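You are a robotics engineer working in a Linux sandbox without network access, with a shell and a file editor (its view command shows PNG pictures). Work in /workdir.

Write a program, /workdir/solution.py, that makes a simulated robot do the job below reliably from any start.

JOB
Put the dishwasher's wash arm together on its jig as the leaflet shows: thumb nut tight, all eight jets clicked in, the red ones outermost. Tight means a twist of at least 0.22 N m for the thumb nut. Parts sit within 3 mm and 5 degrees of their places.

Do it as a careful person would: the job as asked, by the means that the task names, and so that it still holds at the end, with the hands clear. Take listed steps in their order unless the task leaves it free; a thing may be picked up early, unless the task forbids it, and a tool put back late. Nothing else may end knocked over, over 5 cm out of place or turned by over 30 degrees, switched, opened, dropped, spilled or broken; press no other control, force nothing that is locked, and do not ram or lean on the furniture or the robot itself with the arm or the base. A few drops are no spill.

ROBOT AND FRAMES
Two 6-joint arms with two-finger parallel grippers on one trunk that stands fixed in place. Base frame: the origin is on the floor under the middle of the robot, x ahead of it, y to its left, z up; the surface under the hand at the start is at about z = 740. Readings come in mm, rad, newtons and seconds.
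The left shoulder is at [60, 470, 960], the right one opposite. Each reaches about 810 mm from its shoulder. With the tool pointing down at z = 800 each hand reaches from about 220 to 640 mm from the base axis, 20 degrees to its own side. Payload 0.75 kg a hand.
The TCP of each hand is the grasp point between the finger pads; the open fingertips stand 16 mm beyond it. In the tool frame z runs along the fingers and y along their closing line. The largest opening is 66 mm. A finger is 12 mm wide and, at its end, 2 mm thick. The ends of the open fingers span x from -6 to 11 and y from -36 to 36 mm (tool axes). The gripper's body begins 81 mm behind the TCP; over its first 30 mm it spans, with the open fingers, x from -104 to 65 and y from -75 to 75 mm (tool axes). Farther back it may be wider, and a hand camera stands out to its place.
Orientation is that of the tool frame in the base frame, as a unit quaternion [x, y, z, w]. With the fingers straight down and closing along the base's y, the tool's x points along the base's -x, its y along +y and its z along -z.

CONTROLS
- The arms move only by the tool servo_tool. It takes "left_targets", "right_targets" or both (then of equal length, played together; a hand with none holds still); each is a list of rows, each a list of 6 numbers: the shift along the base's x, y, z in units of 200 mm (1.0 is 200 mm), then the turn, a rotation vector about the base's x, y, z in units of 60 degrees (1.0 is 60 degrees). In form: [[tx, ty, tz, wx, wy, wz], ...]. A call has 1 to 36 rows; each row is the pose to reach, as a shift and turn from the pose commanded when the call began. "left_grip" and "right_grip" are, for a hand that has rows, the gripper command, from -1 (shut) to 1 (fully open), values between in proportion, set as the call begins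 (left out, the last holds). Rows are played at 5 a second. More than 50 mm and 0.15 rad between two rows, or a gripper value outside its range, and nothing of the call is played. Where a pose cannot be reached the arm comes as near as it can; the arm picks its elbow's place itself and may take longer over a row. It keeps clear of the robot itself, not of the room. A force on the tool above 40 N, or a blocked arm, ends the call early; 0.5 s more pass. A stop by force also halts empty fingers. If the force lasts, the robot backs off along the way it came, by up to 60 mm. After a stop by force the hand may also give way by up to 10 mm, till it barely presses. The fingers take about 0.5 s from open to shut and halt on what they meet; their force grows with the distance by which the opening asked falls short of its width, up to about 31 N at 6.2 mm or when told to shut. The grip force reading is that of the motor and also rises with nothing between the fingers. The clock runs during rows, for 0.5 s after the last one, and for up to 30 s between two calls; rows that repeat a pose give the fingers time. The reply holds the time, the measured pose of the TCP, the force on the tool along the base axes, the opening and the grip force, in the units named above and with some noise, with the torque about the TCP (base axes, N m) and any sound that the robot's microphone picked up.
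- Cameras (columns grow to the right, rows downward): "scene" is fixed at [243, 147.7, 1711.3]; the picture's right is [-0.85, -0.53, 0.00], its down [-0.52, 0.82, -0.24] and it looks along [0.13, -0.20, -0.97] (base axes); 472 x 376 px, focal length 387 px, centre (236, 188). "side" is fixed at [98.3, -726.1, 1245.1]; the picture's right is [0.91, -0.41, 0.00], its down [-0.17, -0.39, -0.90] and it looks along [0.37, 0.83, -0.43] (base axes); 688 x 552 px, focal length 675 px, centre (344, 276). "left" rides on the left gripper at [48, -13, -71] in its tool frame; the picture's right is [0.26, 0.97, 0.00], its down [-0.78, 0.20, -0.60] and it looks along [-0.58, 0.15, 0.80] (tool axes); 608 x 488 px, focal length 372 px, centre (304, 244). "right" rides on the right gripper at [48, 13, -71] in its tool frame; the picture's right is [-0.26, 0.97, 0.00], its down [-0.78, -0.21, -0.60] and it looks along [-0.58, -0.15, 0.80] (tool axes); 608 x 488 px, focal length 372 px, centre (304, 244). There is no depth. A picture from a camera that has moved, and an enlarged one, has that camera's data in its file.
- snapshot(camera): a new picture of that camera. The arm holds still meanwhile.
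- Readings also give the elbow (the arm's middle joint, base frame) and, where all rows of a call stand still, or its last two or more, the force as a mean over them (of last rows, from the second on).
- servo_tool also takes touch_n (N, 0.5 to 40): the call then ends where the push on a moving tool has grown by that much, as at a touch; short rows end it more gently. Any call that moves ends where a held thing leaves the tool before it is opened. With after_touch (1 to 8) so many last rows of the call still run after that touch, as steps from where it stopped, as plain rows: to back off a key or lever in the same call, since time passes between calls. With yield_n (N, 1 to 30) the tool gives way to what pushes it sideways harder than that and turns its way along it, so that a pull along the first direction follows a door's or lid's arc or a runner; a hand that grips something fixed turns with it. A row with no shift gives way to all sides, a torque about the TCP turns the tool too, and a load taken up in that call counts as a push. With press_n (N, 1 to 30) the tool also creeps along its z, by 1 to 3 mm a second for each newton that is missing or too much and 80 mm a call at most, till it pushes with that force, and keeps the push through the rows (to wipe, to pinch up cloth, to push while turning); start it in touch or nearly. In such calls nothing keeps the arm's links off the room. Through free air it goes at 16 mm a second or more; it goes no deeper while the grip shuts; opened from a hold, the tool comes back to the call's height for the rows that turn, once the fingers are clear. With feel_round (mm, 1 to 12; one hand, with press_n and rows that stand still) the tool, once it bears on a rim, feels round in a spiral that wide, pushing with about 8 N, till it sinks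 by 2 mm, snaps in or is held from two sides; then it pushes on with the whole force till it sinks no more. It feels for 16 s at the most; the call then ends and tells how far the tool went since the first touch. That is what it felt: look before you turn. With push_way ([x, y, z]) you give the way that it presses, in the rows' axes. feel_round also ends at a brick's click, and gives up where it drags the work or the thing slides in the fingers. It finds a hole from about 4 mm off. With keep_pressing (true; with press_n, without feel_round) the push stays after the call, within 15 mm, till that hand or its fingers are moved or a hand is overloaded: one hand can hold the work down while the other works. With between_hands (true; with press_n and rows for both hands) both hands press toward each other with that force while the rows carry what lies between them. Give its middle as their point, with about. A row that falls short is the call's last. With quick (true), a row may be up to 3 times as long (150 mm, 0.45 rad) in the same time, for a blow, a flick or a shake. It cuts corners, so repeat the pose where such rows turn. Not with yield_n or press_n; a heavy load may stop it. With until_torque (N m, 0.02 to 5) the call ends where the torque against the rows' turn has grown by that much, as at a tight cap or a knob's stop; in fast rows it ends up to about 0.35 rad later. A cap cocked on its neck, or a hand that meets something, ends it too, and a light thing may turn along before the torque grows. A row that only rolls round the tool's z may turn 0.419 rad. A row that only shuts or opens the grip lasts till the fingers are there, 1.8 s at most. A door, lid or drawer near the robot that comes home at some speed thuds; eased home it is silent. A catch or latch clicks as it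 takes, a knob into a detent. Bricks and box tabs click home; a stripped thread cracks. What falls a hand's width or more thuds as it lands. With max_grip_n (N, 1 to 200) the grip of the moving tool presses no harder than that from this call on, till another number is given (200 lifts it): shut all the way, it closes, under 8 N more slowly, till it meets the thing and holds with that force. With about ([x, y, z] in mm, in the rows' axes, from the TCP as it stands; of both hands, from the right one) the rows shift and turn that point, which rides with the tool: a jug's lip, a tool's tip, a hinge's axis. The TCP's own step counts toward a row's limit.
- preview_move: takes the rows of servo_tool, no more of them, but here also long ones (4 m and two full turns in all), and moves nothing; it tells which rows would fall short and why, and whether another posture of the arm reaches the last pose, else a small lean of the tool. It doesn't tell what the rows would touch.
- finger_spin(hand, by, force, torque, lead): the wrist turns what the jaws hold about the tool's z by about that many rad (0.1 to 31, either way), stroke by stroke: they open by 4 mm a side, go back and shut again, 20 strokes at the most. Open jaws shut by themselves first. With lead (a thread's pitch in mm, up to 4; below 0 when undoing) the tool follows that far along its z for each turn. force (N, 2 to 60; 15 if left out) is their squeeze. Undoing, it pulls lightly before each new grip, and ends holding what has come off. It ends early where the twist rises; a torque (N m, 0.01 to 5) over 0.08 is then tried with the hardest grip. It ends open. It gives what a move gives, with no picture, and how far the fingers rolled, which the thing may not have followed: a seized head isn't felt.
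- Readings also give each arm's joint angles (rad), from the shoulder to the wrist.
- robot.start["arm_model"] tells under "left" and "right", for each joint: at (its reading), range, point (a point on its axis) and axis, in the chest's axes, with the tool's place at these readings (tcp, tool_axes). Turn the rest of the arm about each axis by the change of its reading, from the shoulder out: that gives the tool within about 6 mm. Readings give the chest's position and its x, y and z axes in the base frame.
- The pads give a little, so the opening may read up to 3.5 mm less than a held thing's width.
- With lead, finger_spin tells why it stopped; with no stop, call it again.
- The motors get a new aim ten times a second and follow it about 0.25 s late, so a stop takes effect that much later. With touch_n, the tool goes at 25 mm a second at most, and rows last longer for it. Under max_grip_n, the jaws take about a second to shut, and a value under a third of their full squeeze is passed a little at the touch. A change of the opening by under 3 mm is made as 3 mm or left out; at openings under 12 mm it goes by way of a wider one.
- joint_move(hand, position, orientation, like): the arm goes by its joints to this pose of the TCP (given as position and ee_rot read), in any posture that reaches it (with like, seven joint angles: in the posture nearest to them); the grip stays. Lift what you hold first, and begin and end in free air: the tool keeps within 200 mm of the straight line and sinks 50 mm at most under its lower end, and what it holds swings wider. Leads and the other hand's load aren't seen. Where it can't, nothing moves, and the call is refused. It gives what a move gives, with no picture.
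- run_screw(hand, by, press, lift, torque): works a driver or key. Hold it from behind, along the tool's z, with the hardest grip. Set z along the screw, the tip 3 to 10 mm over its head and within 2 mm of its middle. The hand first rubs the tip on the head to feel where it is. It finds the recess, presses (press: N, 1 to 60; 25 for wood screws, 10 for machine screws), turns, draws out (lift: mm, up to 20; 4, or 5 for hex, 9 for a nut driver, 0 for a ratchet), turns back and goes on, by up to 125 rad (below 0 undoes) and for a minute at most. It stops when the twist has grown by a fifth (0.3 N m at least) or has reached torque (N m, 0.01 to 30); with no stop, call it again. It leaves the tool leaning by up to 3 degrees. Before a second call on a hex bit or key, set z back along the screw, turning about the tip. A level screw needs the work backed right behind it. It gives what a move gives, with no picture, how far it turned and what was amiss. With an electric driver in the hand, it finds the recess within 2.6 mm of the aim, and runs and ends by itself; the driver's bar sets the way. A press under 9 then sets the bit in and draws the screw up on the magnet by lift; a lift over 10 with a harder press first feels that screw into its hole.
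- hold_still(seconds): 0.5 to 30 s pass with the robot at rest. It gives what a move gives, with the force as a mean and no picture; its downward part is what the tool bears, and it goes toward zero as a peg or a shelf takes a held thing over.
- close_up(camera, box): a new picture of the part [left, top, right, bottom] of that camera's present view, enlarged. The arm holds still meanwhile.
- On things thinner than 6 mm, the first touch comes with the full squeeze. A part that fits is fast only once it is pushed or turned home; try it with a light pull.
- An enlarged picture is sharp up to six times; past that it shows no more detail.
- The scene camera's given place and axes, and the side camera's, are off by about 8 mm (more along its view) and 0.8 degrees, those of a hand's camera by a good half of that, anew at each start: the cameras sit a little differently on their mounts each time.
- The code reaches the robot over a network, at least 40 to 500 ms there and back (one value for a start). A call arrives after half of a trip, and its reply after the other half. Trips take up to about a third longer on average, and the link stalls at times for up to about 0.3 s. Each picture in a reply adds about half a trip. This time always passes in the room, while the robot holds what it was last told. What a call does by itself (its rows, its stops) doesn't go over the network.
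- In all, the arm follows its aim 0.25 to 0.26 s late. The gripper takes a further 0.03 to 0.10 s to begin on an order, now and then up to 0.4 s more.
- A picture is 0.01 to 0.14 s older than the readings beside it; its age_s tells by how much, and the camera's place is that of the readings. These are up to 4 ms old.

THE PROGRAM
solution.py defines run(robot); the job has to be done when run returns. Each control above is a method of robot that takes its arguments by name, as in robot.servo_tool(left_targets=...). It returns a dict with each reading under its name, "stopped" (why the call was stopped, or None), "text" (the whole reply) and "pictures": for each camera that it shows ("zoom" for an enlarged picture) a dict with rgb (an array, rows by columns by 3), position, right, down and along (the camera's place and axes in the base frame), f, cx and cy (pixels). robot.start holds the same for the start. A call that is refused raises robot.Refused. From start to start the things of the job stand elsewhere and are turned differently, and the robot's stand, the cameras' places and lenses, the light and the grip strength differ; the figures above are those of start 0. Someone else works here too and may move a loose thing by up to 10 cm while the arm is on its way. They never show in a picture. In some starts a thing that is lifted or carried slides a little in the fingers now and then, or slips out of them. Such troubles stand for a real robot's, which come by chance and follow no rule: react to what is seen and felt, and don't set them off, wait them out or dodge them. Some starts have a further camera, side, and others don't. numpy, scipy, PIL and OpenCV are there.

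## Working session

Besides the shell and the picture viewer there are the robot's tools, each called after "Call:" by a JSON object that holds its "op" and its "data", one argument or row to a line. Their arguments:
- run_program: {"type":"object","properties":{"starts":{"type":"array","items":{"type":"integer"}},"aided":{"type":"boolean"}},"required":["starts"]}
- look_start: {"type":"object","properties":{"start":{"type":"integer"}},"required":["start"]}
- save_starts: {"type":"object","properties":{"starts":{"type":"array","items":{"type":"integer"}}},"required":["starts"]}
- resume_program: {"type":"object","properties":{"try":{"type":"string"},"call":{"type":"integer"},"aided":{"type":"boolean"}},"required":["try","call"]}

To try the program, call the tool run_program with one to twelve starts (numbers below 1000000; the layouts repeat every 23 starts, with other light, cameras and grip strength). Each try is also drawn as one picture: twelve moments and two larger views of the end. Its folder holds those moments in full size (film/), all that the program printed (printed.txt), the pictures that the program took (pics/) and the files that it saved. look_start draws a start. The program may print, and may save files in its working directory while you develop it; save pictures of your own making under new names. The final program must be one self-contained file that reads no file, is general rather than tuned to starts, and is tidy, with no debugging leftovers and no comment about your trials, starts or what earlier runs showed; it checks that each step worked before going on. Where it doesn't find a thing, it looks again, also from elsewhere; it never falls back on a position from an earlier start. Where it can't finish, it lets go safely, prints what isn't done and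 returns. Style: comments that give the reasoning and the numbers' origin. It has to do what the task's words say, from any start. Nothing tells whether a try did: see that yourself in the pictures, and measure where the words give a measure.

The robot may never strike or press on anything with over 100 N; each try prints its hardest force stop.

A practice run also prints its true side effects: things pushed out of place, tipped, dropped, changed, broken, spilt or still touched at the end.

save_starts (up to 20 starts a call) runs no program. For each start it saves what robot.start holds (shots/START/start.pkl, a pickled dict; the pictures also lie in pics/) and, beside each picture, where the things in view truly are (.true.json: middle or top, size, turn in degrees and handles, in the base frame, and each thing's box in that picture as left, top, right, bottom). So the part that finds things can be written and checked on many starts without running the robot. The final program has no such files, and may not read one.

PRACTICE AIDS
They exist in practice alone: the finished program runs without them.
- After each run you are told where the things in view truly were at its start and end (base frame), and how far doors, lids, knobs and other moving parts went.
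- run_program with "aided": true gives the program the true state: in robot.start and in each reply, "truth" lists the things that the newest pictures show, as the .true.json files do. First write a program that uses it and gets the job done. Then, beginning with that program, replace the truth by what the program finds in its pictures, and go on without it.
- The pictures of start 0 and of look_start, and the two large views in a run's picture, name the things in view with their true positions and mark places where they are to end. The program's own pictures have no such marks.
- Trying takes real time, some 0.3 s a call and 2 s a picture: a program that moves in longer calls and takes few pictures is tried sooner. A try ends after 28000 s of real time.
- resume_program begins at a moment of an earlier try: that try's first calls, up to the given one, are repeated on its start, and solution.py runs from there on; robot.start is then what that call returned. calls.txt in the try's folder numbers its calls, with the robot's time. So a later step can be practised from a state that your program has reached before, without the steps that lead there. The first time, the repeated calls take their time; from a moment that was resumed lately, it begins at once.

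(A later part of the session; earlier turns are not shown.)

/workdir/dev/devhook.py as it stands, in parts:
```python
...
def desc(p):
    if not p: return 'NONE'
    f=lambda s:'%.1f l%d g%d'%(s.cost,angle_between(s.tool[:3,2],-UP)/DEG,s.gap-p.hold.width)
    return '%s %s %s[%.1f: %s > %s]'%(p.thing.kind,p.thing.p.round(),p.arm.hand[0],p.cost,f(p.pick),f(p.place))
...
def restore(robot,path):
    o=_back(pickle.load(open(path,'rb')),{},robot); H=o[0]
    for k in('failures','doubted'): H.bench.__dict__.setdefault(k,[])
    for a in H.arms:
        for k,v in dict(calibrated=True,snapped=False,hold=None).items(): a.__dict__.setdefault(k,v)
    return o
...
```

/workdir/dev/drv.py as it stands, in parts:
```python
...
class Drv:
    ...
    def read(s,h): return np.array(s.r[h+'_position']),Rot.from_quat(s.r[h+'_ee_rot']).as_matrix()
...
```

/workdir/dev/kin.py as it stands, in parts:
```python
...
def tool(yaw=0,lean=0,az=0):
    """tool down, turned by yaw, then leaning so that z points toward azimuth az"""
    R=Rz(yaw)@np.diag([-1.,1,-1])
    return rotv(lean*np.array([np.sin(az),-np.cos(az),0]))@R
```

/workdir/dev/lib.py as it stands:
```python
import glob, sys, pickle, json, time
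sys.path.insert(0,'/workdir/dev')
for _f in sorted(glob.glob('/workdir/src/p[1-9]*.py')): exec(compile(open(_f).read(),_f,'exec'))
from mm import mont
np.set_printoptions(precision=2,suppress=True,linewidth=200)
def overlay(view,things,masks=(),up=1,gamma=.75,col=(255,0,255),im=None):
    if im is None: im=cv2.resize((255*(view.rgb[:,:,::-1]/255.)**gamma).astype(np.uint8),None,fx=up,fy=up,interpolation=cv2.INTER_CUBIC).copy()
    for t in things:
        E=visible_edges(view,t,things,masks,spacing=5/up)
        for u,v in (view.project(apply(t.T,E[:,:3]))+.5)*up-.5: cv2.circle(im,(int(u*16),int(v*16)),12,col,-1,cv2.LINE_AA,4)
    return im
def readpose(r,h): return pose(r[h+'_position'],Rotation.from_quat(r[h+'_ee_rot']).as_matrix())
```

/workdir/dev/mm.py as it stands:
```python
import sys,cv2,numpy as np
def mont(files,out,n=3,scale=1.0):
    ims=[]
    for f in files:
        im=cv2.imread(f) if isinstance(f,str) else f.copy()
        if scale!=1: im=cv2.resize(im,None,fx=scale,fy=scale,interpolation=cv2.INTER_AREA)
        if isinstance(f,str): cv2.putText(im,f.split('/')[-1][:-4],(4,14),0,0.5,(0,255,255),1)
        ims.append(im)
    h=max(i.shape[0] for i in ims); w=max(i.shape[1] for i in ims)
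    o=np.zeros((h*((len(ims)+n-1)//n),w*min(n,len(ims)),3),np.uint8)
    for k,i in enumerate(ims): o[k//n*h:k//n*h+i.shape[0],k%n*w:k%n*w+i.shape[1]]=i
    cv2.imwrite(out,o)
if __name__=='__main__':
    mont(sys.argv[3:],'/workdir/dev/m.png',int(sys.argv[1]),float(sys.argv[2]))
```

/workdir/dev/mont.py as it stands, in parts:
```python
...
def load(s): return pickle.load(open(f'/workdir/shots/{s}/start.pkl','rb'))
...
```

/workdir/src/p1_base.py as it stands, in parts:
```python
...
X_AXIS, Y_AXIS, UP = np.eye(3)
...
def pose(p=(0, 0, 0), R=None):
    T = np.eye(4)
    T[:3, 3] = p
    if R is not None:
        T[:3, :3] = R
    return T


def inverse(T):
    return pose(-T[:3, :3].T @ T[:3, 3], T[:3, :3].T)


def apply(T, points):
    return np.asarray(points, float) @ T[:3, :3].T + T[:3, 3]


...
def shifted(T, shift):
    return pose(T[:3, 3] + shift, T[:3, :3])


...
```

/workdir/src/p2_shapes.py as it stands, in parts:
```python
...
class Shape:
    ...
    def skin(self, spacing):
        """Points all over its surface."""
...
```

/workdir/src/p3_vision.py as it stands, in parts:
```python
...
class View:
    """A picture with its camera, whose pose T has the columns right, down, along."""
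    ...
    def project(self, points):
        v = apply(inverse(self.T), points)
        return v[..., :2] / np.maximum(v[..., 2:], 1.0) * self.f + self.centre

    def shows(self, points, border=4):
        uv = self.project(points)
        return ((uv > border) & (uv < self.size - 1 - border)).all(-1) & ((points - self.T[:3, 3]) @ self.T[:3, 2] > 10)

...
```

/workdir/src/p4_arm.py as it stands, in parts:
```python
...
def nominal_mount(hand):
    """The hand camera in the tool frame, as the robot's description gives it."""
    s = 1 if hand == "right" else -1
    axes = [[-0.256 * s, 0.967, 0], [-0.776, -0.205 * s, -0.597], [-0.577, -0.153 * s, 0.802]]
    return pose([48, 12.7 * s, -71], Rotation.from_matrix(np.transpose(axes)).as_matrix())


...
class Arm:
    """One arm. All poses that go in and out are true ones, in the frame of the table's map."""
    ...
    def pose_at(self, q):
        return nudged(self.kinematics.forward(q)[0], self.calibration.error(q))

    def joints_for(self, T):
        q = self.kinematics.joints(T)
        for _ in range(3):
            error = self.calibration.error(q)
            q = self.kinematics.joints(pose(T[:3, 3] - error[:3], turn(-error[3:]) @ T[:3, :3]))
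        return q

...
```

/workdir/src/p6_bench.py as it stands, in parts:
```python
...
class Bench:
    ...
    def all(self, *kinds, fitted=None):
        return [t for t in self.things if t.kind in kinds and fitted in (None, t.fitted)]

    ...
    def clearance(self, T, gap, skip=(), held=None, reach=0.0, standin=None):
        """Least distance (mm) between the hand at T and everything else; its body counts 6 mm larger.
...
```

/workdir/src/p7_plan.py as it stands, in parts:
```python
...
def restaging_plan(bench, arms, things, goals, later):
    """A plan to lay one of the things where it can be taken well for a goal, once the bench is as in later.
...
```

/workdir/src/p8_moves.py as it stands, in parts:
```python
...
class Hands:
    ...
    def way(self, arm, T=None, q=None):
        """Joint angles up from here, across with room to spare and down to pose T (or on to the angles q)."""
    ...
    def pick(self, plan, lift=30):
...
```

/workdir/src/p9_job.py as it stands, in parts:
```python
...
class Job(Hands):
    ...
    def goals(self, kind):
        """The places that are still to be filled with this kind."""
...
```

View /workdir/dev/m.png

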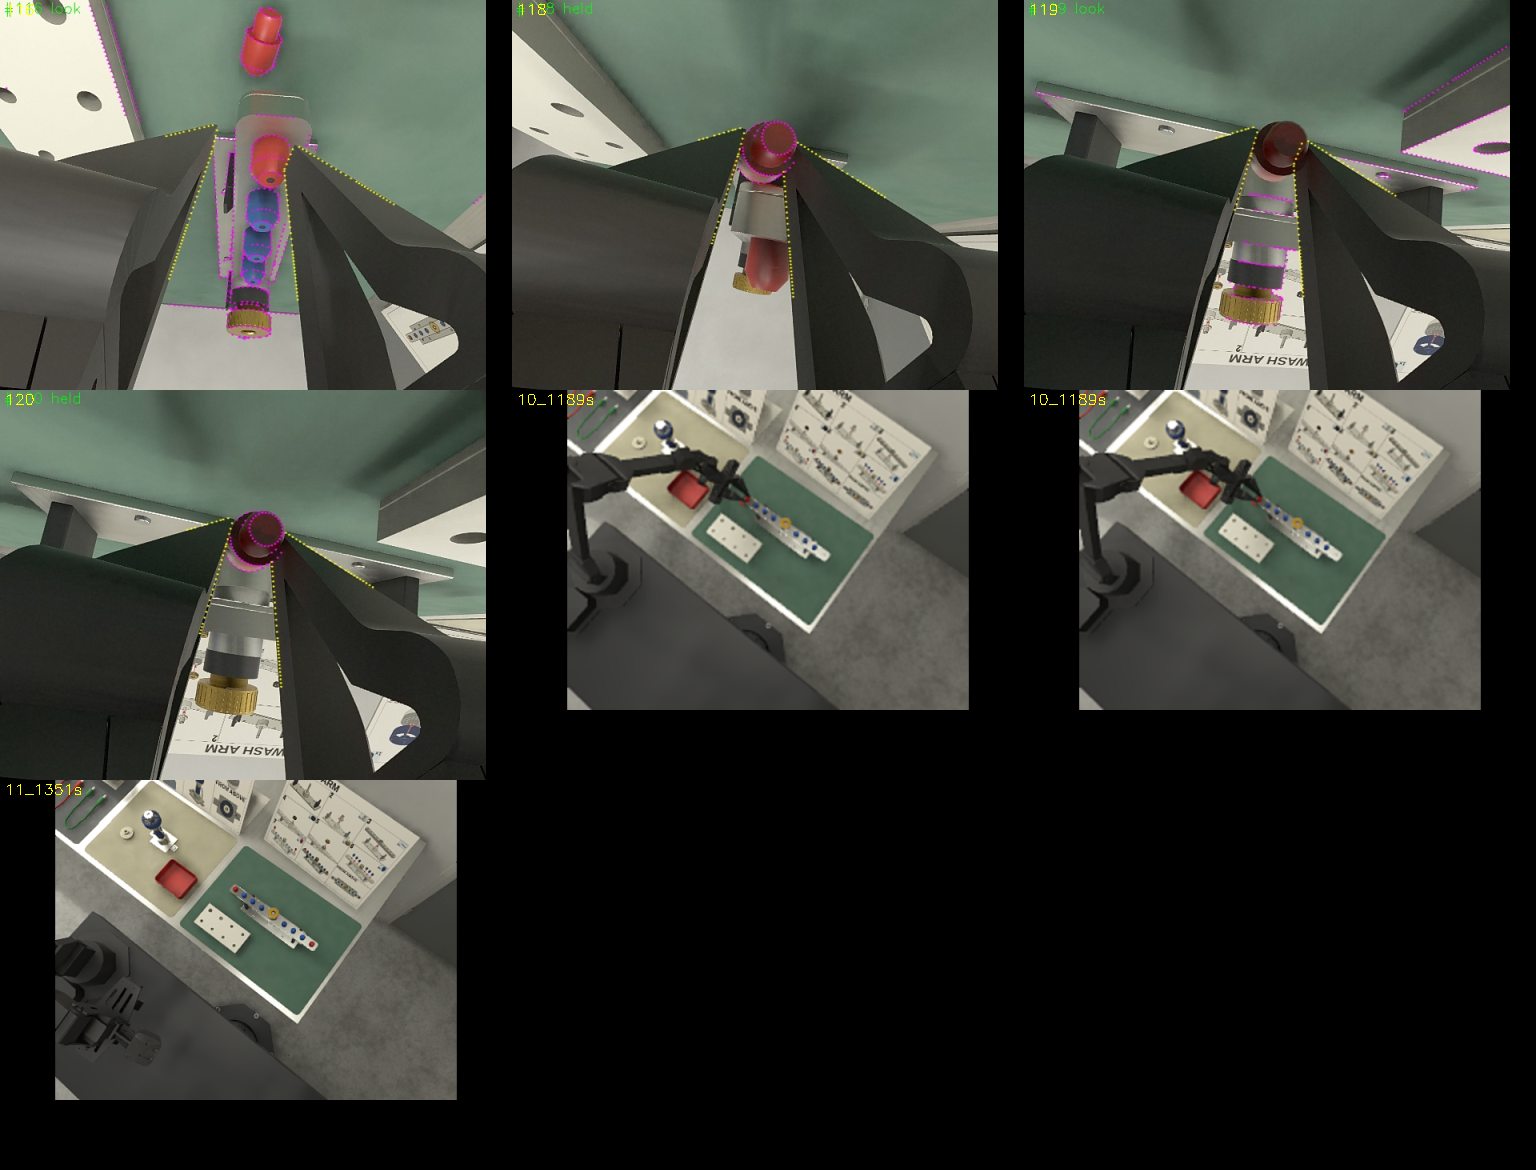

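```bash
cd /workdir; sed -n 1,40p dev/sim.py | cut -c1-200; ls runs/024_start5/pics | grep left.json | tail -12; grep -n "detour red jet \[524" -B3 -A1 runs/024_start5/log.txt | cut -c1-150
```

```text
"""offline planner test: python dev/sim.py 0 1 2 (real layouts) or 100 101 (random ones)"""
exec(open('/workdir/dev/lib.py').read())
from multiprocessing import Pool
OFF={0:(-3,-22),1:(13,-8),2:(1,-9),3:(6,16),4:(0,-14),5:(12,-12),6:(-4,18),7:(-9,-5),8:(7,10),9:(-3,16),10:(6,-5),11:(6,-11)}
def desc(p):
    if not p: return 'NONE'
    f=lambda s:'%.1f l%d'%(s.cost,angle_between(s.tool[:3,2],-UP)/DEG)
    return '%s%s%s[%.1f: h%.1f %s>%s]'%(p.thing.kind[:3],p.thing.p[:2].round().astype(int).tolist(),p.arm.hand[0],p.cost,p.hold.cost,f(p.pick),f(p.place))
class R:
    class Refused(Exception): pass
def layout(s):
    if s<12:
        K,area=pickle.load(open(f'/workdir/dev/map{s}.pkl','rb')); return [Thing(k,T) for k,T in K],area,OFF[s]
    g=np.random.default_rng(s); U=g.uniform
    j=np.array([U(420,530),U(-75,135),TABLE]); Q=turn(90*DEG*UP)
    th=[Thing('mat',pose(j-[16,0,0],Q)),Thing('tray',pose(j+[-77,358,0],Q)),Thing('jig',pose(j,Q)),Thing('drainer',pose(j+[-125,120,0],Q))]
    def free(t,m):
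        P=apply(t.T,t.shape.skin(5)); return all(o.distance(P).min()>m for o in th[1:] if not(o.kind=='jig' and t.kind in JETS)) and (t.kind not in JETS or th[2].distance(P[P[:,2]>TABLE+7]).min()>.3)
    def add(f,m):
        while True:
            t=f()
            if free(t,m) and min(np.hypot(t.p[0]-60,t.p[1]-470*k) for k in(-1,1))<(735 if t.kind in JETS else 720): th.append(t); return
    add(lambda:Thing('wash arm',pose(j+[U(75,130),U(-50,150),0],turn(U(75,105)*DEG*UP))),8)
    for k in ROUND: add(lambda:Thing(k,pose(j+[U(-190,40),U(-250,280) if g.random()<.2 else U(-250,0),0])),20)
    def jet(k):
        p=j+[U(-225,190) if g.random()<.3 else U(-200,60),U(-220,290),0]; p[2]=level_under(p,th[2:3])+JET_RADIUS
        return lying(k,p,U(0,7))
    for k,n in JETS.items():
        for _ in range(n): add(lambda:jet(k),5)
    c=apply(th[0].T,th[0].shape.corners)
    return th,np.column_stack([c.min(0)[:2]-[40,40],c.max(0)[:2]+[45,190]]),(0,0)
class Sim(Job):
    def relay(s,plan):
        s.out.append('~'+desc(plan)); s.worst=max(s.worst,plan.pick.cost+plan.hold.cost); plan.thing.T=plan.place.T
    def shove(s,plan): s.out.append('~SHOVE[[9:'); plan.thing.T=shifted(plan.thing.T,(plan.place.tool-plan.pick.tool)[:3,3]*.9)
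    def pick(s,plan,lift=0):
        s.worst=max(s.worst,plan.pick.cost+plan.hold.cost)
        if plan.cost>GOOD: s.out.append(desc(plan))
    def loose_things(s,kind): return s.bench.all(kind,fitted=False)
    def stack(s,kind):
871_left.json
873_left.json
881_left.json
886_left.json
906_left.json
908_left.json
916_left.json
919_left.json
932_left.json
934_left.json
942_left.json
946_left.json
655-1174  press off [ 0.01  0.15 -0.67] tilt 0.1 F [-0.1 -1.5 12.3] M [-0.25 -0.01 -0.06] lead [ 11.  27.  23.   1. -26.  15.]
656-1175  eased off [ 0.    0.06 -0.67] tilt 0.1 F [-5.2  0.8  6.3] M [-0.04 -0.07  0.04] lead [  9.  12.  17. -15. -19.  20.]
657-1181  CHECKPOINT DONE click in a red jet call 807 clock 1192.20
658:1183  detour red jet [524. 304. 749.] l[5.0: 1.1 l44 g9 > 3.4 l45 g14]
659-1193 #116 look left unsure 0.007 score 0.87 [ 0.1   0.44  0.11  0.03 -0.01 -0.02]
```

```bash
cd /workdir; cat > dev/w1.py <<'EOF'
exec(open('/workdir/dev/lib.py').read())
exec(open('/workdir/dev/devhook.py').read())
def log(*a,**k): pass
class R:
    class Refused(Exception): pass
H,=restore(R(),'/workdir/runs/024_start5/cp807.pkl')
b=H.bench; arm=H.arms[0]
for t in b.things: print(t.kind,t.p,t.fitted)
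def rd(n):
    j=json.load(open(f'/workdir/runs/024_start5/pics/{n}_left.json')); ax=np.column_stack([j[k] for k in('right','down','along')])
    return pose(j['position'],Rotation.from_matrix(ax).as_matrix())@inverse(nominal_mount('left'))
import os
ns=sorted(int(f[:3]) for f in os.listdir('/workdir/runs/024_start5/pics') if f.endswith('left.json'))
print(ns[-16:])
for n in ns[-16:-6]: print(n,rd(n)[:3,3],rd(n)[:3,2])
jet=b.all('red jet',fitted=False)[0]
pl=restaging_plan(b,H.arms,[jet],H.goals('red jet'),b); print(desc(pl),pl.place.tool[:3,3],pl.place.tool[:3,2])
q0=arm.joints_for(shifted(pl.pick.tool,30*UP))
Arm.q=property(lambda s:q0); Arm.gap=property(lambda s:15.5)
arm.held,arm.in_hand=jet,pl.hold.in_hand
p=H.way(arm,shifted(pl.place.tool,16*UP)); held=apply(arm.in_hand,jet.shape.skin(8))
for a,c in zip(p,p[1:]):
    print(arm.pose_at(c)[:3,3],c,[round(b.clearance(arm.pose_at(a+s*(c-a)),15.5,[jet],held,600)) for s in(.25,.5,.75,1)])
EOF
OMP_NUM_THREADS=1 python dev/w1.py
```

```text
mat [515.65 127.31 741.  ] False
jig [531.14 126.84 741.  ] False
tray [450.23 489.02 741.  ] False
drainer [407.2  248.68 741.44] False
blue jet [530.22   8.85 803.5 ] True
blue jet [532.06 244.84 803.5 ] True
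blue jet [530.5   44.85 803.5 ] True
red jet [532.34 280.84 803.5 ] True
red jet [524.33 303.66 749.45] False
bush [531.14 126.84 771.  ] True
wash arm [531.14 126.84 779.  ] True
thrust ring [531.14 126.84 807.  ] True
thumb nut [531.14 126.84 819.  ] True
blue jet [531.77 208.84 803.5 ] True
blue jet [531.49 172.84 803.5 ] True
blue jet [530.78  80.85 803.5 ] True
[836, 843, 847, 849, 871, 873, 881, 886, 906, 908, 916, 919, 932, 934, 942, 946]
836 [359.61  47.3  804.44] [ 0.04 -0.71 -0.71]
843 [356.64  30.31 792.37] [ 0.02 -0.73 -0.69]
847 [520.15 303.56 847.74] [ 0.16 -0.68 -0.71]
849 [520.6  308.68 842.02] [ 0.18 -0.69 -0.7 ]
871 [512.55 317.99 839.91] [-0.05 -0.3  -0.95]
873 [519.08 339.1  799.55] [-0.09 -0.71 -0.7 ]
881 [515.86 324.67 786.  ] [-0.11 -0.71 -0.69]
886 [433.08 130.67 777.81] [ 0.69  0.06 -0.72]
906 [435.7  127.73 835.96] [-0.04 -0.01 -1.  ]
908 [439.64 124.85 807.27] [-0.02 -0.02 -1.  ]
red jet [524. 304. 749.] l[5.0: 1.1 l44 g9 > 3.4 l45 g14] [404.46 -25.65 761.66] [-0.   -0.71 -0.71]
[525.59 309.62 809.15] [-0.01  0.94  1.31 -0.86  1.21  2.2 ] [-8, -7, -7, -5]
[525.59 309.62 828.51] [-0.01  0.9   1.31 -0.85  1.24  2.17] [-2, 1, 4, 5]
[525.59 309.62 851.34] [-0.01  0.85  1.31 -0.83  1.27  2.13] [8, 12, 15, 19]
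[525.59 309.62 874.17] [-0.01  0.81  1.3  -0.82  1.31  2.1 ] [22, 68, 71, 73]
[525.59 309.62 893.53] [-0.01  0.78  1.28 -0.81  1.34  2.06] [77, 77, 80, 85]
[525.59 309.62 906.46] [-0.01  0.76  1.27 -0.81  1.36  2.04] [87, 87, 87, 88]
[525.59 309.62 911.  ] [-0.01  0.75  1.26 -0.81  1.37  2.03] [89, 90, 91, 93]
[525.8  302.54 910.41] [-0.02  0.75  1.26 -0.81  1.36  2.02] [93, 93, 93, 95]
[525.8  281.79 908.82] [-0.07  0.75  1.27 -0.81  1.32  1.98] [100, 103, 103, 107]
[523.92 248.89 906.76] [-0.14  0.75  1.27 -0.82  1.25  1.91] [110, 117, 120, 125]
[518.08 206.56 904.89] [-0.24  0.75  1.27 -0.83  1.17  1.83] [136, 147, 156, 158]
[506.64 158.6  903.81] [-0.34  0.75  1.27 -0.85  1.08  1.74] [160, 163, 167, 171]
[489.29 109.57 903.87] [-0.45  0.75  1.27 -0.86  0.98  1.64] [175, 179, 184, 190]
[467.48  64.06 905.04] [-0.56  0.74  1.28 -0.87  0.89  1.55] [195, 201, 207, 213]
[444.29  25.84 906.92] [-0.65  0.74  1.28 -0.88  0.81  1.47] [219, 225, 232, 238]
[423.7   -2.55 908.93] [-0.73  0.74  1.28 -0.89  0.75  1.4 ] [244, 249, 254, 260]
[409.52 -19.85 910.44] [-0.77  0.74  1.28 -0.9   0.71  1.36] [264, 268, 271, 275]
[404.46 -25.65 911.  ] [-0.79  0.74  1.28 -0.9   0.69  1.35] [276, 278, 279, 280]
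[404.46 -25.65 908.3 ] [-0.79  0.75  1.29 -0.91  0.69  1.36] [280, 280, 280, 280]
[404.46 -25.65 900.42] [-0.79  0.76  1.29 -0.93  0.68  1.38] [279, 279, 278, 278]
[404.46 -25.65 887.99] [-0.79  0.78  1.3  -0.96  0.66  1.42] [277, 276, 275, 274]
[404.46 -25.65 872.03] [-0.79  0.81  1.31 -1.    0.63  1.48] [273, 272, 271, 270]
[404.46 -25.65 853.82] [-0.79  0.84  1.32 -1.05  0.61  1.54] [269, 267, 266, 265]
[404.46 -25.65 834.84] [-0.79  0.88  1.33 -1.1   0.59  1.6 ] [262, 248, 234, 220]
[404.46 -25.65 816.64] [-0.79  0.91  1.33 -1.16  0.57  1.67] [206, 57, 52, 48]
[404.46 -25.65 800.67] [-0.79  0.95  1.33 -1.2   0.56  1.72] [44, 40, 36, 32]
[404.46 -25.65 788.25] [-0.79  0.98  1.33 -1.24  0.55  1.76] [29, 26, 23, 21]
[404.46 -25.65 780.36] [-0.79  0.99  1.32 -1.26  0.54  1.79] [21, 21, 21, 21]
[404.46 -25.65 777.66] [-0.79  1.    1.32 -1.27  0.54  1.8 ] [21, 21, 21, 21]
```

```bash
cd /workdir; tail -30 runs/024_start6/printed.txt | cut -c1-250; ls runs/024_start6/pics | tail -30 | tr '\n' ' '; grep -n "no loose" runs/024_start6/log.txt | head -3 | cut -c1-100; dev/L 024_start6 745 790 | cut -c1-160
```

```text
open ['click in a blue jet', 'click in a red jet', 'click in a red jet'] clock 2900.8
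897_left.json 897_left.png 909_left.json 909_left.png 914_left.json 914_left.png 924_left.json 924_left.png 926_left.json 926_left.png 933_left.json 933_left.png 936_left.json 936_left.png 953_left.json 953_left.png 955_left.json 955_left.png 965_left.json 965_left.png 968_left.json 968_left.png 987_right.json 987_right.png 989_right.json 989_right.png 996_right.json 996_right.png 999_right.json 999_right.png 779:1605  TROUBLE click in a blue jet no loose blue jet is in sight 
825:1712  TROUBLE click in a blue jet no loose blue jet is in sight 
871:1822  TROUBLE click in a blue jet no loose blue jet is in sight 
1526 #140 look left unsure 0.008 score 0.87 [0.13 -0.75 -0.16 0.11 -0.04 -0.02]
1526 #141 in place blue jet 0.55 None None
1530 #142 look left unsure 0.008 score 0.79 [-0.08 0.02 0.2 -0.1 0.1 0.01]
1530 #143 in place blue jet 0.55 None None
1538 #144 look right unsure 0.006 score 0.91 [0.26 0.09 0.33 0.09 0.04 0.06]
1538 #145 in place blue jet 0.55 None None
1541 #146 look right unsure 0.006 score 0.88 [0.17 0.23 -0.06 -0.06 -0.14 0.15]
1541 #147 in place blue jet 0.55 None None
1546 #148 look right unsure 0.006 score 0.86 [-0.01 -0.13 -0.36 -0.11 0.06 0.24]
1546 #149 in place blue jet 0.55 None None
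1552 #150 look left unsure 0.007 score 0.86 [-0.18 0.2 0.86 0.04 0.02 -0.02]
1552 #151 in place blue jet 0.55 None None
1556 #152 look left unsure 0.007 score 0.88 [-0.2 -0.53 0.88 0.09 0.13 -0.23]
1556 #153 in place blue jet 0.55 None None
1560 #154 look left unsure 0.007 score 0.91 [0.35 0.06 0.04 0.15 0.05 0.07]
1560 #155 in place blue jet 0.55 None None
1568 #156 look right unsure 0.005 score 0.90 [0.08 -0.2 0.17 -0.03 -0.06 0.1]
1568 #157 in place blue jet 0.55 None None
1572 #158 look right unsure 0.006 score 0.87 [0.11 -0.38 0.03 0.15 0.04 0.]
1572 #159 in place blue jet 0.55 None None
1576 #160 look right unsure 0.006 score 0.89 [0.31 -0.62 -0.26 0. 0.06 0.06]
1576 #161 in place blue jet 0.55 None None
1583 #162 look left unsure 0.006 score 0.84 [-0.48 -0.17 -0.28 0.02 0.04 0.01]
1583 #163 in place blue jet 0.55 None None
1586 #164 look left unsure 0.007 score 0.74 [0.15 0.36 -0.02 0.02 -0.02 -0.02]
1586 #165 in place blue jet 0.55 None None
1590 #166 look left unsure 0.007 score 0.87 [-0.09 0.74 0.04 0.03 -0.05 0.03]
1590 #167 in place blue jet 0.55 None None
1598 #168 look right unsure 0.005 score 0.89 [0.08 0.38 0.28 0.05 -0.01 -0.05]
1598 #169 in place blue jet 0.55 None None
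1601 #170 look right unsure 0.006 score 0.88 [-0.1 0.08 0.09 0.03 -0.05 0.13]
1601 #171 in place blue jet 0.55 None None
1605 #172 look right unsure 0.006 score 0.88 [-0.05 -0.19 0.03 -0.04 -0. -0.01]
1605 #173 in place blue jet 0.55 None None
1605 TROUBLE click in a blue jet no loose blue jet is in sight 
1616 #174 in place blue jet 0.55 None None
1616 #175 in place red jet 0.55 None None
1616 CHECKPOINT stock call 1039 clock 1776.70
1620 #176 look left unsure 0.006 score 0.89 [0.2 -0.2 0.28 -0.09 -0.06 -0.01]
1620 #177 in place blue jet 0.55 None None
1624 #178 look left unsure 0.006 score 0.86 [0.01 0.04 -0.39 -0.01 -0.05 0.02]
1624 #179 in place blue jet 0.55 None None
1628 #180 look left unsure 0.006 score 0.86 [0.06 0.19 -0.36 -0.05 -0.02 -0.01]
1628 #181 in place blue jet 0.55 None None
1631 #182 look left unsure 0.005 score 0.89 [-0.27 -0.21 0.08 0.02 0.07 -0.]
1631 #183 in place blue jet 0.55 None None
```

View /workdir/runs/024_start6/film.png

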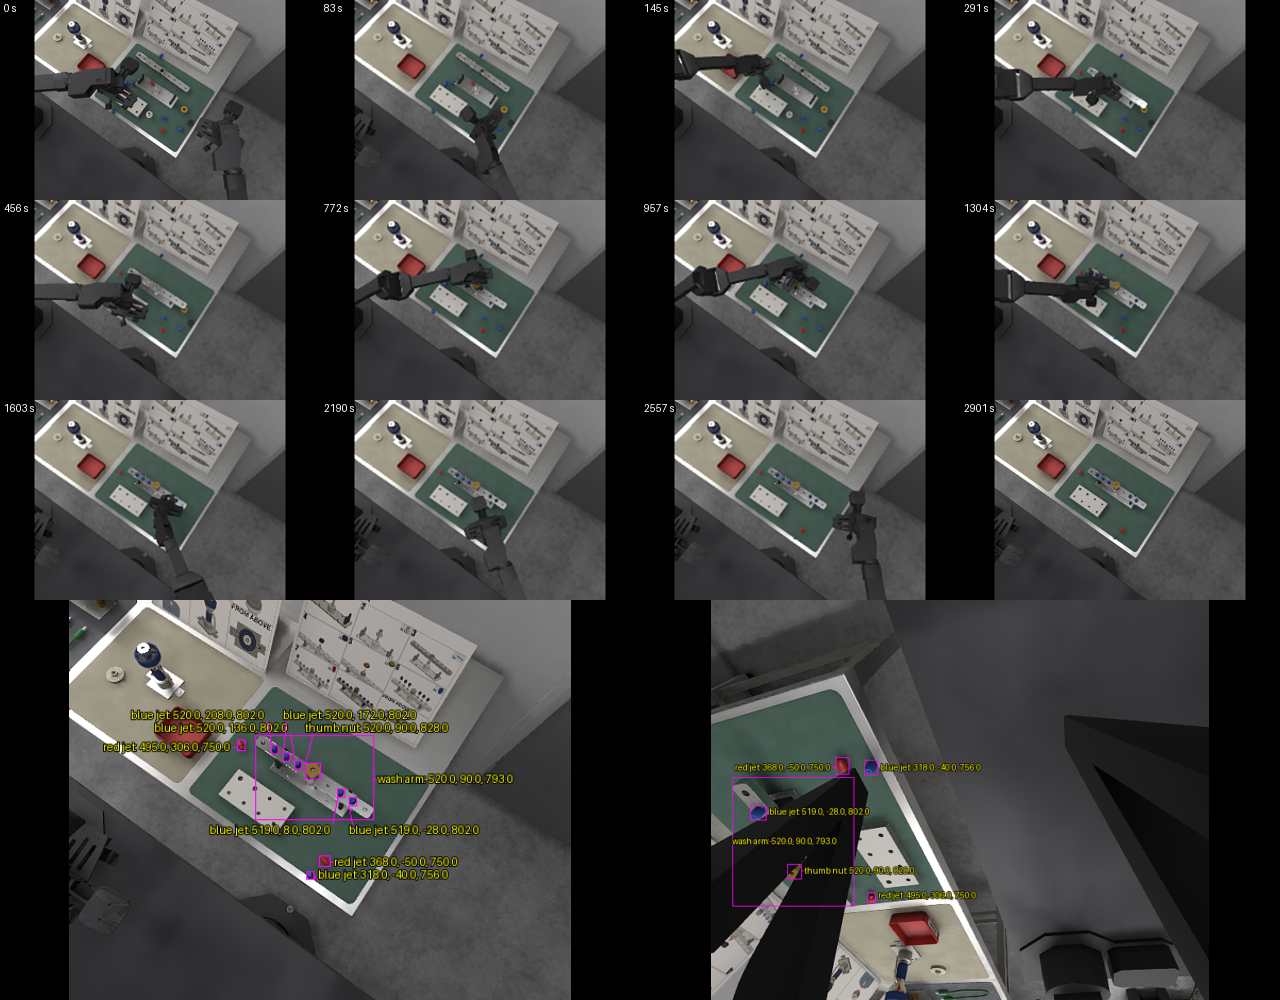

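```bash
cd /workdir; ls runs/024_start6/cp*.pkl | sort -V | tail -2; ls runs/024_start6/pics | sort -V | tail -75 | grep png | tr '\n' ' '; cat > dev/w2.py <<'EOF'
exec(open('/workdir/dev/lib.py').read())
exec(open('/workdir/dev/devhook.py').read())
def log(*a,**k): pass
from PIL import Image
class R:
    class Refused(Exception): pass
D='/workdir/runs/024_start6/'
H,=restore(R(),D+'cp1039.pkl'); b=H.bench; print(b.area)
P=np.array([318,-40,752.]); k=0
for f in sorted(glob.glob(D+'pics/*.json'),key=lambda f:int(f.split('/')[-1].split('_')[0]))[-75:]:
    p=dict(json.load(open(f)),rgb=np.array(Image.open(f[:-4]+'png').convert('RGB'))); v=View(p)
    if 'zoom' in f: v.T=b.scene_camera
    if v.shows(P[None],30)[0] and k<8:
        u=v.project(P).astype(int); im=v.rgb[max(u[1]-70,0):u[1]+70,max(u[0]-70,0):u[0]+70,::-1]
        cv2.imwrite('/tmp/j%d.png'%k,cv2.resize(im,None,fx=2.5,fy=2.5,interpolation=cv2.INTER_CUBIC)); k+=1; print(f)
EOF
rm -f /tmp/j?.png; python dev/w2.py; python dev/mm.py 4 1 /tmp/j?.png
```

```text
runs/024_start6/cp1459.pkl
runs/024_start6/cp1543.pkl
1587_left.png 1590_left.png 1593_left.png 1598_right.png 1601_right.png 1604_right.png 1607_zoom.png 1608_zoom.png 1609_zoom.png 1610_zoom.png 1611_zoom.png 1612_zoom.png 1613_zoom.png 1614_zoom.png 1615_zoom.png 1616_zoom.png 1617_zoom.png 1620_left.png 1623_left.png 1626_left.png 1629_left.png 1632_left.png 1635_left.png 1640_right.png 1643_right.png 1646_right.png 1650_left.png 1653_left.png 1656_left.png 1661_right.png 1665_right.png 1668_right.png 1672_left.png 1675_left.png 1678_left.png 1683_right.png 1686_right.png 1689_right.png [[ 274.9   742.3 ]
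 [-181.09  562.69]]
/workdir/runs/024_start6/pics/1528_zoom.json
/workdir/runs/024_start6/pics/1613_zoom.json
```

View /workdir/dev/m.png

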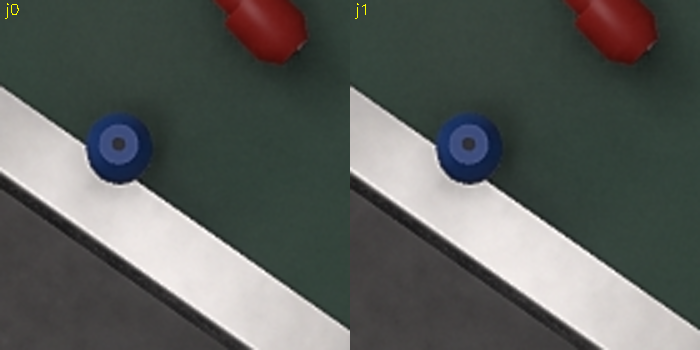

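```bash
cd /workdir; dev/L 024_start6 100 215 | cut -c1-150 | grep -v " r \["
```

```text
 211 #026 look left unsure 0.005 score 0.91 [0.51 -0.34 0.16 -0.08 -0.07 0.08]
 211 #027 held wash arm [0.92] [-1.67 0.58 0.15 -0.89 -2.91 -1.05]
 211 line up [-0.74 -0.75 -19.26 0.49 -2.49 -0.53]
 213 #028 look left unsure 0.004 score 0.93 [-0.12 0.08 0.05 -0. -0.01 -0.06]
 213 #029 held wash arm [0.95] [-0.01 -0.02 -0.08 -0.01 -0.11 0.02]
 213 line up [-0.18 0.59 -10.68 -0.07 -0.54 -0.17]
 218 #030 look left unsure 0.005 score 0.91 [0.02 0.06 -0.01 0.01 -0.01 0.01]
 218 #031 held wash arm [0.93] [0. -0. -0.03 0.02 -0.04 0.]
 218 line up [0.69 0.09 -9.53 0.48 0.28 0.05]
 219 lower 0 off [-0.37 -0.37 40.2] tilt 0.5 F [0.8 -0.6 -0.7] M [0.06 0.05 0.] lead [-1. 12. 12. -3. -15. 5.]
 220 lower 0 off [-1.03 -0.02 35.14] tilt 0.4 F [0.4 -0.7 -0.5] M [0.06 0.09 0.05] lead [-1. 13. 6. -3. -10. 7.]
 221 lower 0 off [-0.97 0.29 30.55] tilt 0.2 F [-1.3 1.6 -1.7] M [-0.08 0. -0.02] lead [-1. 13. 5. -3. -11. 6.]
 222 lower 0 off [-0.77 1.26 28.51] tilt 0.1 F [0.6 0.8 -0.9] M [0.1 0.06 0.06] lead [-0. 13. 5. -6. -16. 8.]
 223 lower 0 off [-0.57 1.18 25.52] tilt 0.2 F [-1. 0.7 -1.2] M [0.05 0.1 0.02] lead [0. 12. 5. -9. -19. 8.]
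 224 lower 0 off [-0.6 1.21 25.02] tilt 0.2 F [-4.2 3.1 0.6] M [0.03 0.08 0.01] lead [0. 13. 5. -10. -24. 7.]
 226 lower 0 off [1.05 0.19 24.57] tilt 0.4 F [-2.6 2.2 0.8] M [0.15 0.18 0.03] lead [1. 12. 6. -17. -21. 15.]
 227 lower 0 off [1.17 -0.11 24.43] tilt 0.4 F [-3.6 3.5 2.] M [0.19 0.05 0.03] lead [-1. 13. 5. -18. -17. 12.]
 229 lower 0 off [1.51 -0.8 24.44] tilt 0.6 F [-0.3 2.3 4.] M [0.25 0.14 0.07] lead [-1. 13. 5. -19. -12. 9.]
 231 lower 0 off [1.62 -0.8 24.32] tilt 0.6 F [0.6 0.7 3.9] M [0.16 0.05 0.02] lead [-2. 13. 6. -20. -6. 6.]
 232 lower 0 off [0.69 -0.42 23.99] tilt 0.5 F [-0.5 1.3 1.3] M [-0.07 -0.19 -0.06] lead [-3. 15. 5. -15. -5. 5.]
 234 lower 0 off [0.71 -0.43 23.95] tilt 0.4 F [1.8 0.3 2.7] M [-0.06 -0.09 -0.03] lead [-4. 18. 5. -10. -5. 3.]
 236 lower 0 off [0.88 -0.4 23.87] tilt 0.4 F [1.3 0.3 3.6] M [0.09 0.02 0.06] lead [-4. 21. 6. -9. -6. 1.]
 237 lower 0 off [0.07 0.04 22.47] tilt 0.2 F [-2.5 2.4 3.4] M [-0.08 -0.12 -0.03] lead [-5. 22. 6. -7. -8. 0.]
 239 press off [0.04 0.04 21.99] tilt 0.1 F [0.3 1.7 4.5] M [0.04 0.03 0.04] lead [-4. 26. 7. -9. -15. 3.]
 241 press off [-0.05 -0.02 21.45] tilt 0.4 F [0.6 0.5 9.9] M [0.07 -0.16 0.03] lead [-0. 39. 10. -23. -8. 11.]
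 242 press off [-0.23 -0.08 18.99] tilt 0.3 F [0.6 -0.4 13.7] M [0. -0.07 -0.04] lead [-1. 46. 20. -20. -8. 8.]
 244 press off [-0.75 0.2 17.48] tilt 0.1 F [0.2 0. 14.] M [-0.09 -0.3 0.03] lead [-1. 58. 13. -21. 9. 12.]
 246 press off [-3.3 0.97 13.47] tilt 0.8 F [0.6 -0.7 16.5] M [-0.14 -0.29 -0.07] lead [3. 64. 8. -30. 11. 15.]
 248 press off [-3.13 0.75 12.75] tilt 0.7 F [0.1 0. 18.5] M [0.12 -0.11 0.04] lead [2. 61. 22. -19. -10. 7.]
 250 press off [-3.05 1.05 12.08] tilt 0.6 F [-2.5 0.5 17.2] M [-0.17 -0.17 -0.18] lead [0. 66. 6. -12. 6. -1.]
 252 press off [-2.89 0.98 11.67] tilt 0.9 F [-3.5 3.7 19.7] M [-0.05 -0.22 -0.01] lead [3. 68. 7. -23. 1. 10.]
 254 press off [-2.19 0.54 11.2] tilt 0.5 F [-5.5 3.3 21.4] M [0.12 0.19 -0.01] lead [3. 60. 19. -14. -15. 5.]
 256 press off [-2.19 0.56 11.14] tilt 0.5 F [-7.4 4.7 20.] M [-0.02 0.2 0.12] lead [3. 58. 7. -15. -5. 20.]
 258 press off [-2.24 0.57 11.01] tilt 0.5 F [-5.1 5. 16.] M [-0.06 -0.17 0.01] lead [5. 58. 2. -25. 0. 15.]
 259 press off [-1.89 0.52 10.77] tilt 0.5 F [-5.4 4.1 22.5] M [0.27 0.2 0.07] lead [5. 57. 22. -18. -20. 12.]
 261 eased off [-2.03 0.64 10.98] tilt 0.5 F [-8.9 6.9 14.7] M [0.09 0.05 -0.02] lead [5. 26. 9. -12. -19. 12.]
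 268 #032 in place wash arm 0.79 [-0.12 0.38 15.38] 3.08
 268 TROUBLE put the wash arm on the wash arm is stuck over its place 
 280 #033 look left unsure 0.006 score 0.90 [-0.46 -0.33 0.2 0.11 -0.03 -0.05]
 280 locate wash arm 0.85 313 []
 282 #034 look left unsure 0.004 score 0.86 [0.01 -0.04 -0.01 0.07 -0.03 0.03]
 282 close 0.81 407
 285 reach 3 [0.69 -0.29 -0.12 -0.04 0.04 0.06]
 287 gripped 31.30 30.20
 288 #035 held wash arm [0.88] [0.13 -1.21 -0.08 2.26 0.34 0.67]
 290 press off [-1.68 -0.25 14.94] tilt 3.4 F [-8.4 6. 4.4] M [-0.02 -0.07 -0.01] lead [-6. 4. 6. 14. -16. -7.]
 292 press off [-0.85 -0.17 14.51] tilt 1.9 F [-2.6 0.9 9.1] M [-0.12 -0.26 0.03] lead [-4. 21. 7. 15. 2. 0.]
 293 press off [-0.56 -0.08 14.19] tilt 1.6 F [0.9 -0.1 13.5] M [-0.2 -0.17 0.04] lead [-7. 29. 21. 26. -5. -6.]
 295 press off [-0.39 2.16 9.19] tilt 0.9 F [-1.1 -0.5 14.] M [-0.2 -0.28 0.06] lead [-8. 36. 12. 27. 8. -4.]
 297 press off [-0.08 2.17 8.99] tilt 0.5 F [0.3 -1. 17.] M [-0.08 -0.41 -0.05] lead [-7. 47. 14. 19. 10. -6.]
 299 press off [-0.02 2.09 8.98] tilt 0.4 F [5.4 -3.7 18.7] M [0.1 -0.11 0.06] lead [-8. 42. 28. 14. -7. 5.]
 300 press off [-0.02 2.2 8.87] tilt 0.3 F [0.1 0. 18.3] M [-0.08 -0.06 -0.05] lead [-12. 45. 13. 26. -1. -14.]
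 302 eased off [-0.08 2.09 9.19] tilt 0.3 F [-4.1 5.3 7.3] M [-0.11 -0.24 -0.12] lead [-12. 13. 7. 14. -9. -12.]
 308 #036 in place wash arm 0.71 [-0.37 -0.6 13.75] 4.16
 308 TROUBLE put the wash arm on the wash arm is stuck over its place 
 313 #037 look left unsure 0.004 score 0.91 [0.04 -0.22 0.07 0.03 -0.06 -0.02]
 313 locate wash arm 0.90 314 []
 315 #038 look left unsure 0.003 score 0.89 [0.04 0.19 -0.04 0.07 -0.01 0.03]
 315 close 0.90 407
 318 reach 3 [1.21 -0.34 0.32 -0.14 -0.23 0.02]
 320 gripped 31.30 29.50
 321 #039 held wash arm [0.86] [0.52 0.24 -0.15 -0.83 0.21 -0.33]
 324 press off [0.34 1.96 12.44] tilt 3.7 F [-0.4 1.1 9.7] M [-0.05 0.17 -0.02] lead [-11. 8. 7. 25. -20. -5.]
 325 press off [0.06 1.89 12.46] tilt 2.6 F [-2.2 1.5 6.] M [-0.18 -0.06 0.07] lead [-10. 28. -2. 29. -4. -1.]
 327 press off [-0.18 1.15 10.05] tilt 1.4 F [2.3 -1.3 15.7] M [-0.07 0.12 -0.03] lead [-9. 33. 14. 30. -11. -11.]
 329 press off [-0.62 1.27 9.26] tilt 0.3 F [-1.8 -0.4 12.5] M [-0.2 -0.17 0.08] lead [-7. 45. -4. 29. 7. -4.]
 330 press off [-0.5 1.32 8.99] tilt 0.1 F [-0.6 1. 15.4] M [-0.18 -0.18 0.04] lead [-6. 58. -0. 23. 9. -7.]
 332 press off [-0.44 1.33 8.9] tilt 0.2 F [3.6 -2.4 17.8] M [-0.11 -0.01 0.] lead [-7. 57. 16. 25. -7. 6.]
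 334 press off [-0.6 1.43 8.44] tilt 0.3 F [-1.5 -0.4 18.5] M [-0.12 0.01 -0.06] lead [-9. 61. 3. 34. 0. -9.]
 336 press off [-0.19 1.27 7.76] tilt 0.6 F [-1.2 1.6 18.3] M [0.07 -0.07 0.05] lead [-7. 59. 5. 19. -0. 6.]
 337 press off [0.11 1.22 7.32] tilt 0.3 F [0.6 0.3 23.2] M [0.14 0.09 -0.06] lead [-9. 48. 25. 21. -22. 1.]
 339 press off [-0.03 1.11 7.13] tilt 0.4 F [-0.9 0.8 17.3] M [-0.01 0.15 -0.04] lead [-10. 43. 7. 23. -9. 0.]
 340 press off [0.01 1.21 6.83] tilt 0.4 F [-5.3 4.8 14.8] M [0.09 -0.2 0.05] lead [-8. 45. 8. 16. -9. -4.]
 342 press off [0.05 1.08 6.57] tilt 0.3 F [2.1 0. 22.6] M [0.2 0.22 -0.02] lead [-11. 50. 18. 25. -13. 1.]
 344 press off [-0.29 1. 6.4] tilt 0.3 F [-2. 1.7 16.4] M [-0.13 0.03 -0.02] lead [-11. 45. 1. 28. -3. -10.]
 346 press off [-0.21 1.01 6.31] tilt 0.3 F [-3.2 2.2 14.7] M [0.02 -0.21 0.09] lead [-8. 51. 1. 19. 1. -2.]
 347 press off [-0.16 0.98 6.07] tilt 0.2 F [2.6 -0.5 22.3] M [0.16 0.21 -0.06] lead [-11. 53. 15. 27. -10. -11.]
 349 press off [-0.23 1.02 6.11] tilt 0.2 F [-3.2 2.6 14.1] M [-0.13 0.05 0.02] lead [-12. 48. -0. 33. -3. -10.]
 350 press off [-0.19 1.02 6.03] tilt 0.2 F [-0.5 1.5 18.6] M [0. 0.03 -0.05] lead [-9. 59. 1. 23. 3. -11.]
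 352 eased off [-0.24 0.95 6.26] tilt 0.7 F [-4.8 5. 6.4] M [-0.07 -0.11 0.01] lead [-8. 23. 5. 15. -16. -8.]
 358 #040 in place wash arm 0.78 [-0.91 -0.2 9.28] 2.61
 358 TROUBLE put the wash arm on the wash arm is stuck over its place 
 371 #041 in place wash arm 0.72 [0.12 0.1 5.81] 2.02
 371 CHECKPOINT stock call 261 clock 393.80
 381 #042 look left unsure 0.003 score 0.87 [0.21 -0.18 0.14 0.03 -0.04 -0.03]
 381 locate wash arm 0.78 328 []
 383 #043 look left unsure 0.003 score 0.82 [-0.02 -0.16 -0.15 0.01 0.02 0.]
 383 close 0.77 418
 390 reach 9 [-0.6 0.58 0.79 0.27 0.12 -0.21]
 392 gripped 31.30 30.00
 393 #044 held wash arm [0.88] [1.57 -0.28 -2.29 0.42 1.04 0.18]
 395 press off [-0.18 1.29 8.71] tilt 2.3 F [-4.5 2.9 0.3] M [-0.14 -0.14 0.03] lead [-4. 6. -31. 17. 31. -18.]
 396 press off [0.34 0.74 8.68] tilt 1.6 F [-7.4 5.2 4.4] M [-0.11 -0.02 0.] lead [-6. 12. -28. 22. 24. -19.]
 397 press off [0.44 0.41 8.03] tilt 1.1 F [-0.2 0.9 14.7] M [-0.03 0.18 -0.06] lead [-5. 20. -9. 22. 19. -18.]
 399 press off [0.4 0.32 7.86] tilt 0.7 F [-3. 0.4 12.5] M [-0.22 -0.1 0.03] lead [-3. 31. -16. 24. 32. -10.]
 401 press off [0.45 0.69 6.31] tilt 0.3 F [-0.4 1.2 14.4] M [-0.2 -0.18 0.02] lead [-2. 42. -11. 16. 37. -13.]
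 403 press off [0.37 0.53 3.67] tilt 0.4 F [5.4 -3.1 16.9] M [0.08 -0.08 0.06] lead [-2. 44. -3. 19. 38. -11.]
 405 press off [0.31 0.77 3.71] tilt 0.4 F [-1. -1.7 15.2] M [-0.18 -0.37 0.03] lead [-4. 49. -14. 30. 43. -29.]
 407 press off [0.57 0.62 3.53] tilt 0.4 F [0.7 -0.2 17.3] M [-0.02 -0.37 0.07] lead [-3. 52. -4. 18. 39. -15.]
 409 press off [0.25 0.49 1.24] tilt 0.3 F [7.4 -4.1 21.] M [0.2 -0.08 -0.08] lead [-3. 39. 18. 19. 17. -18.]
 411 eased off [0.57 0.01 0.46] tilt 0.3 F [0.4 0.5 11.7] M [0.18 0.06 -0.09] lead [-2. 3. -10. 13. 17. -19.]
```

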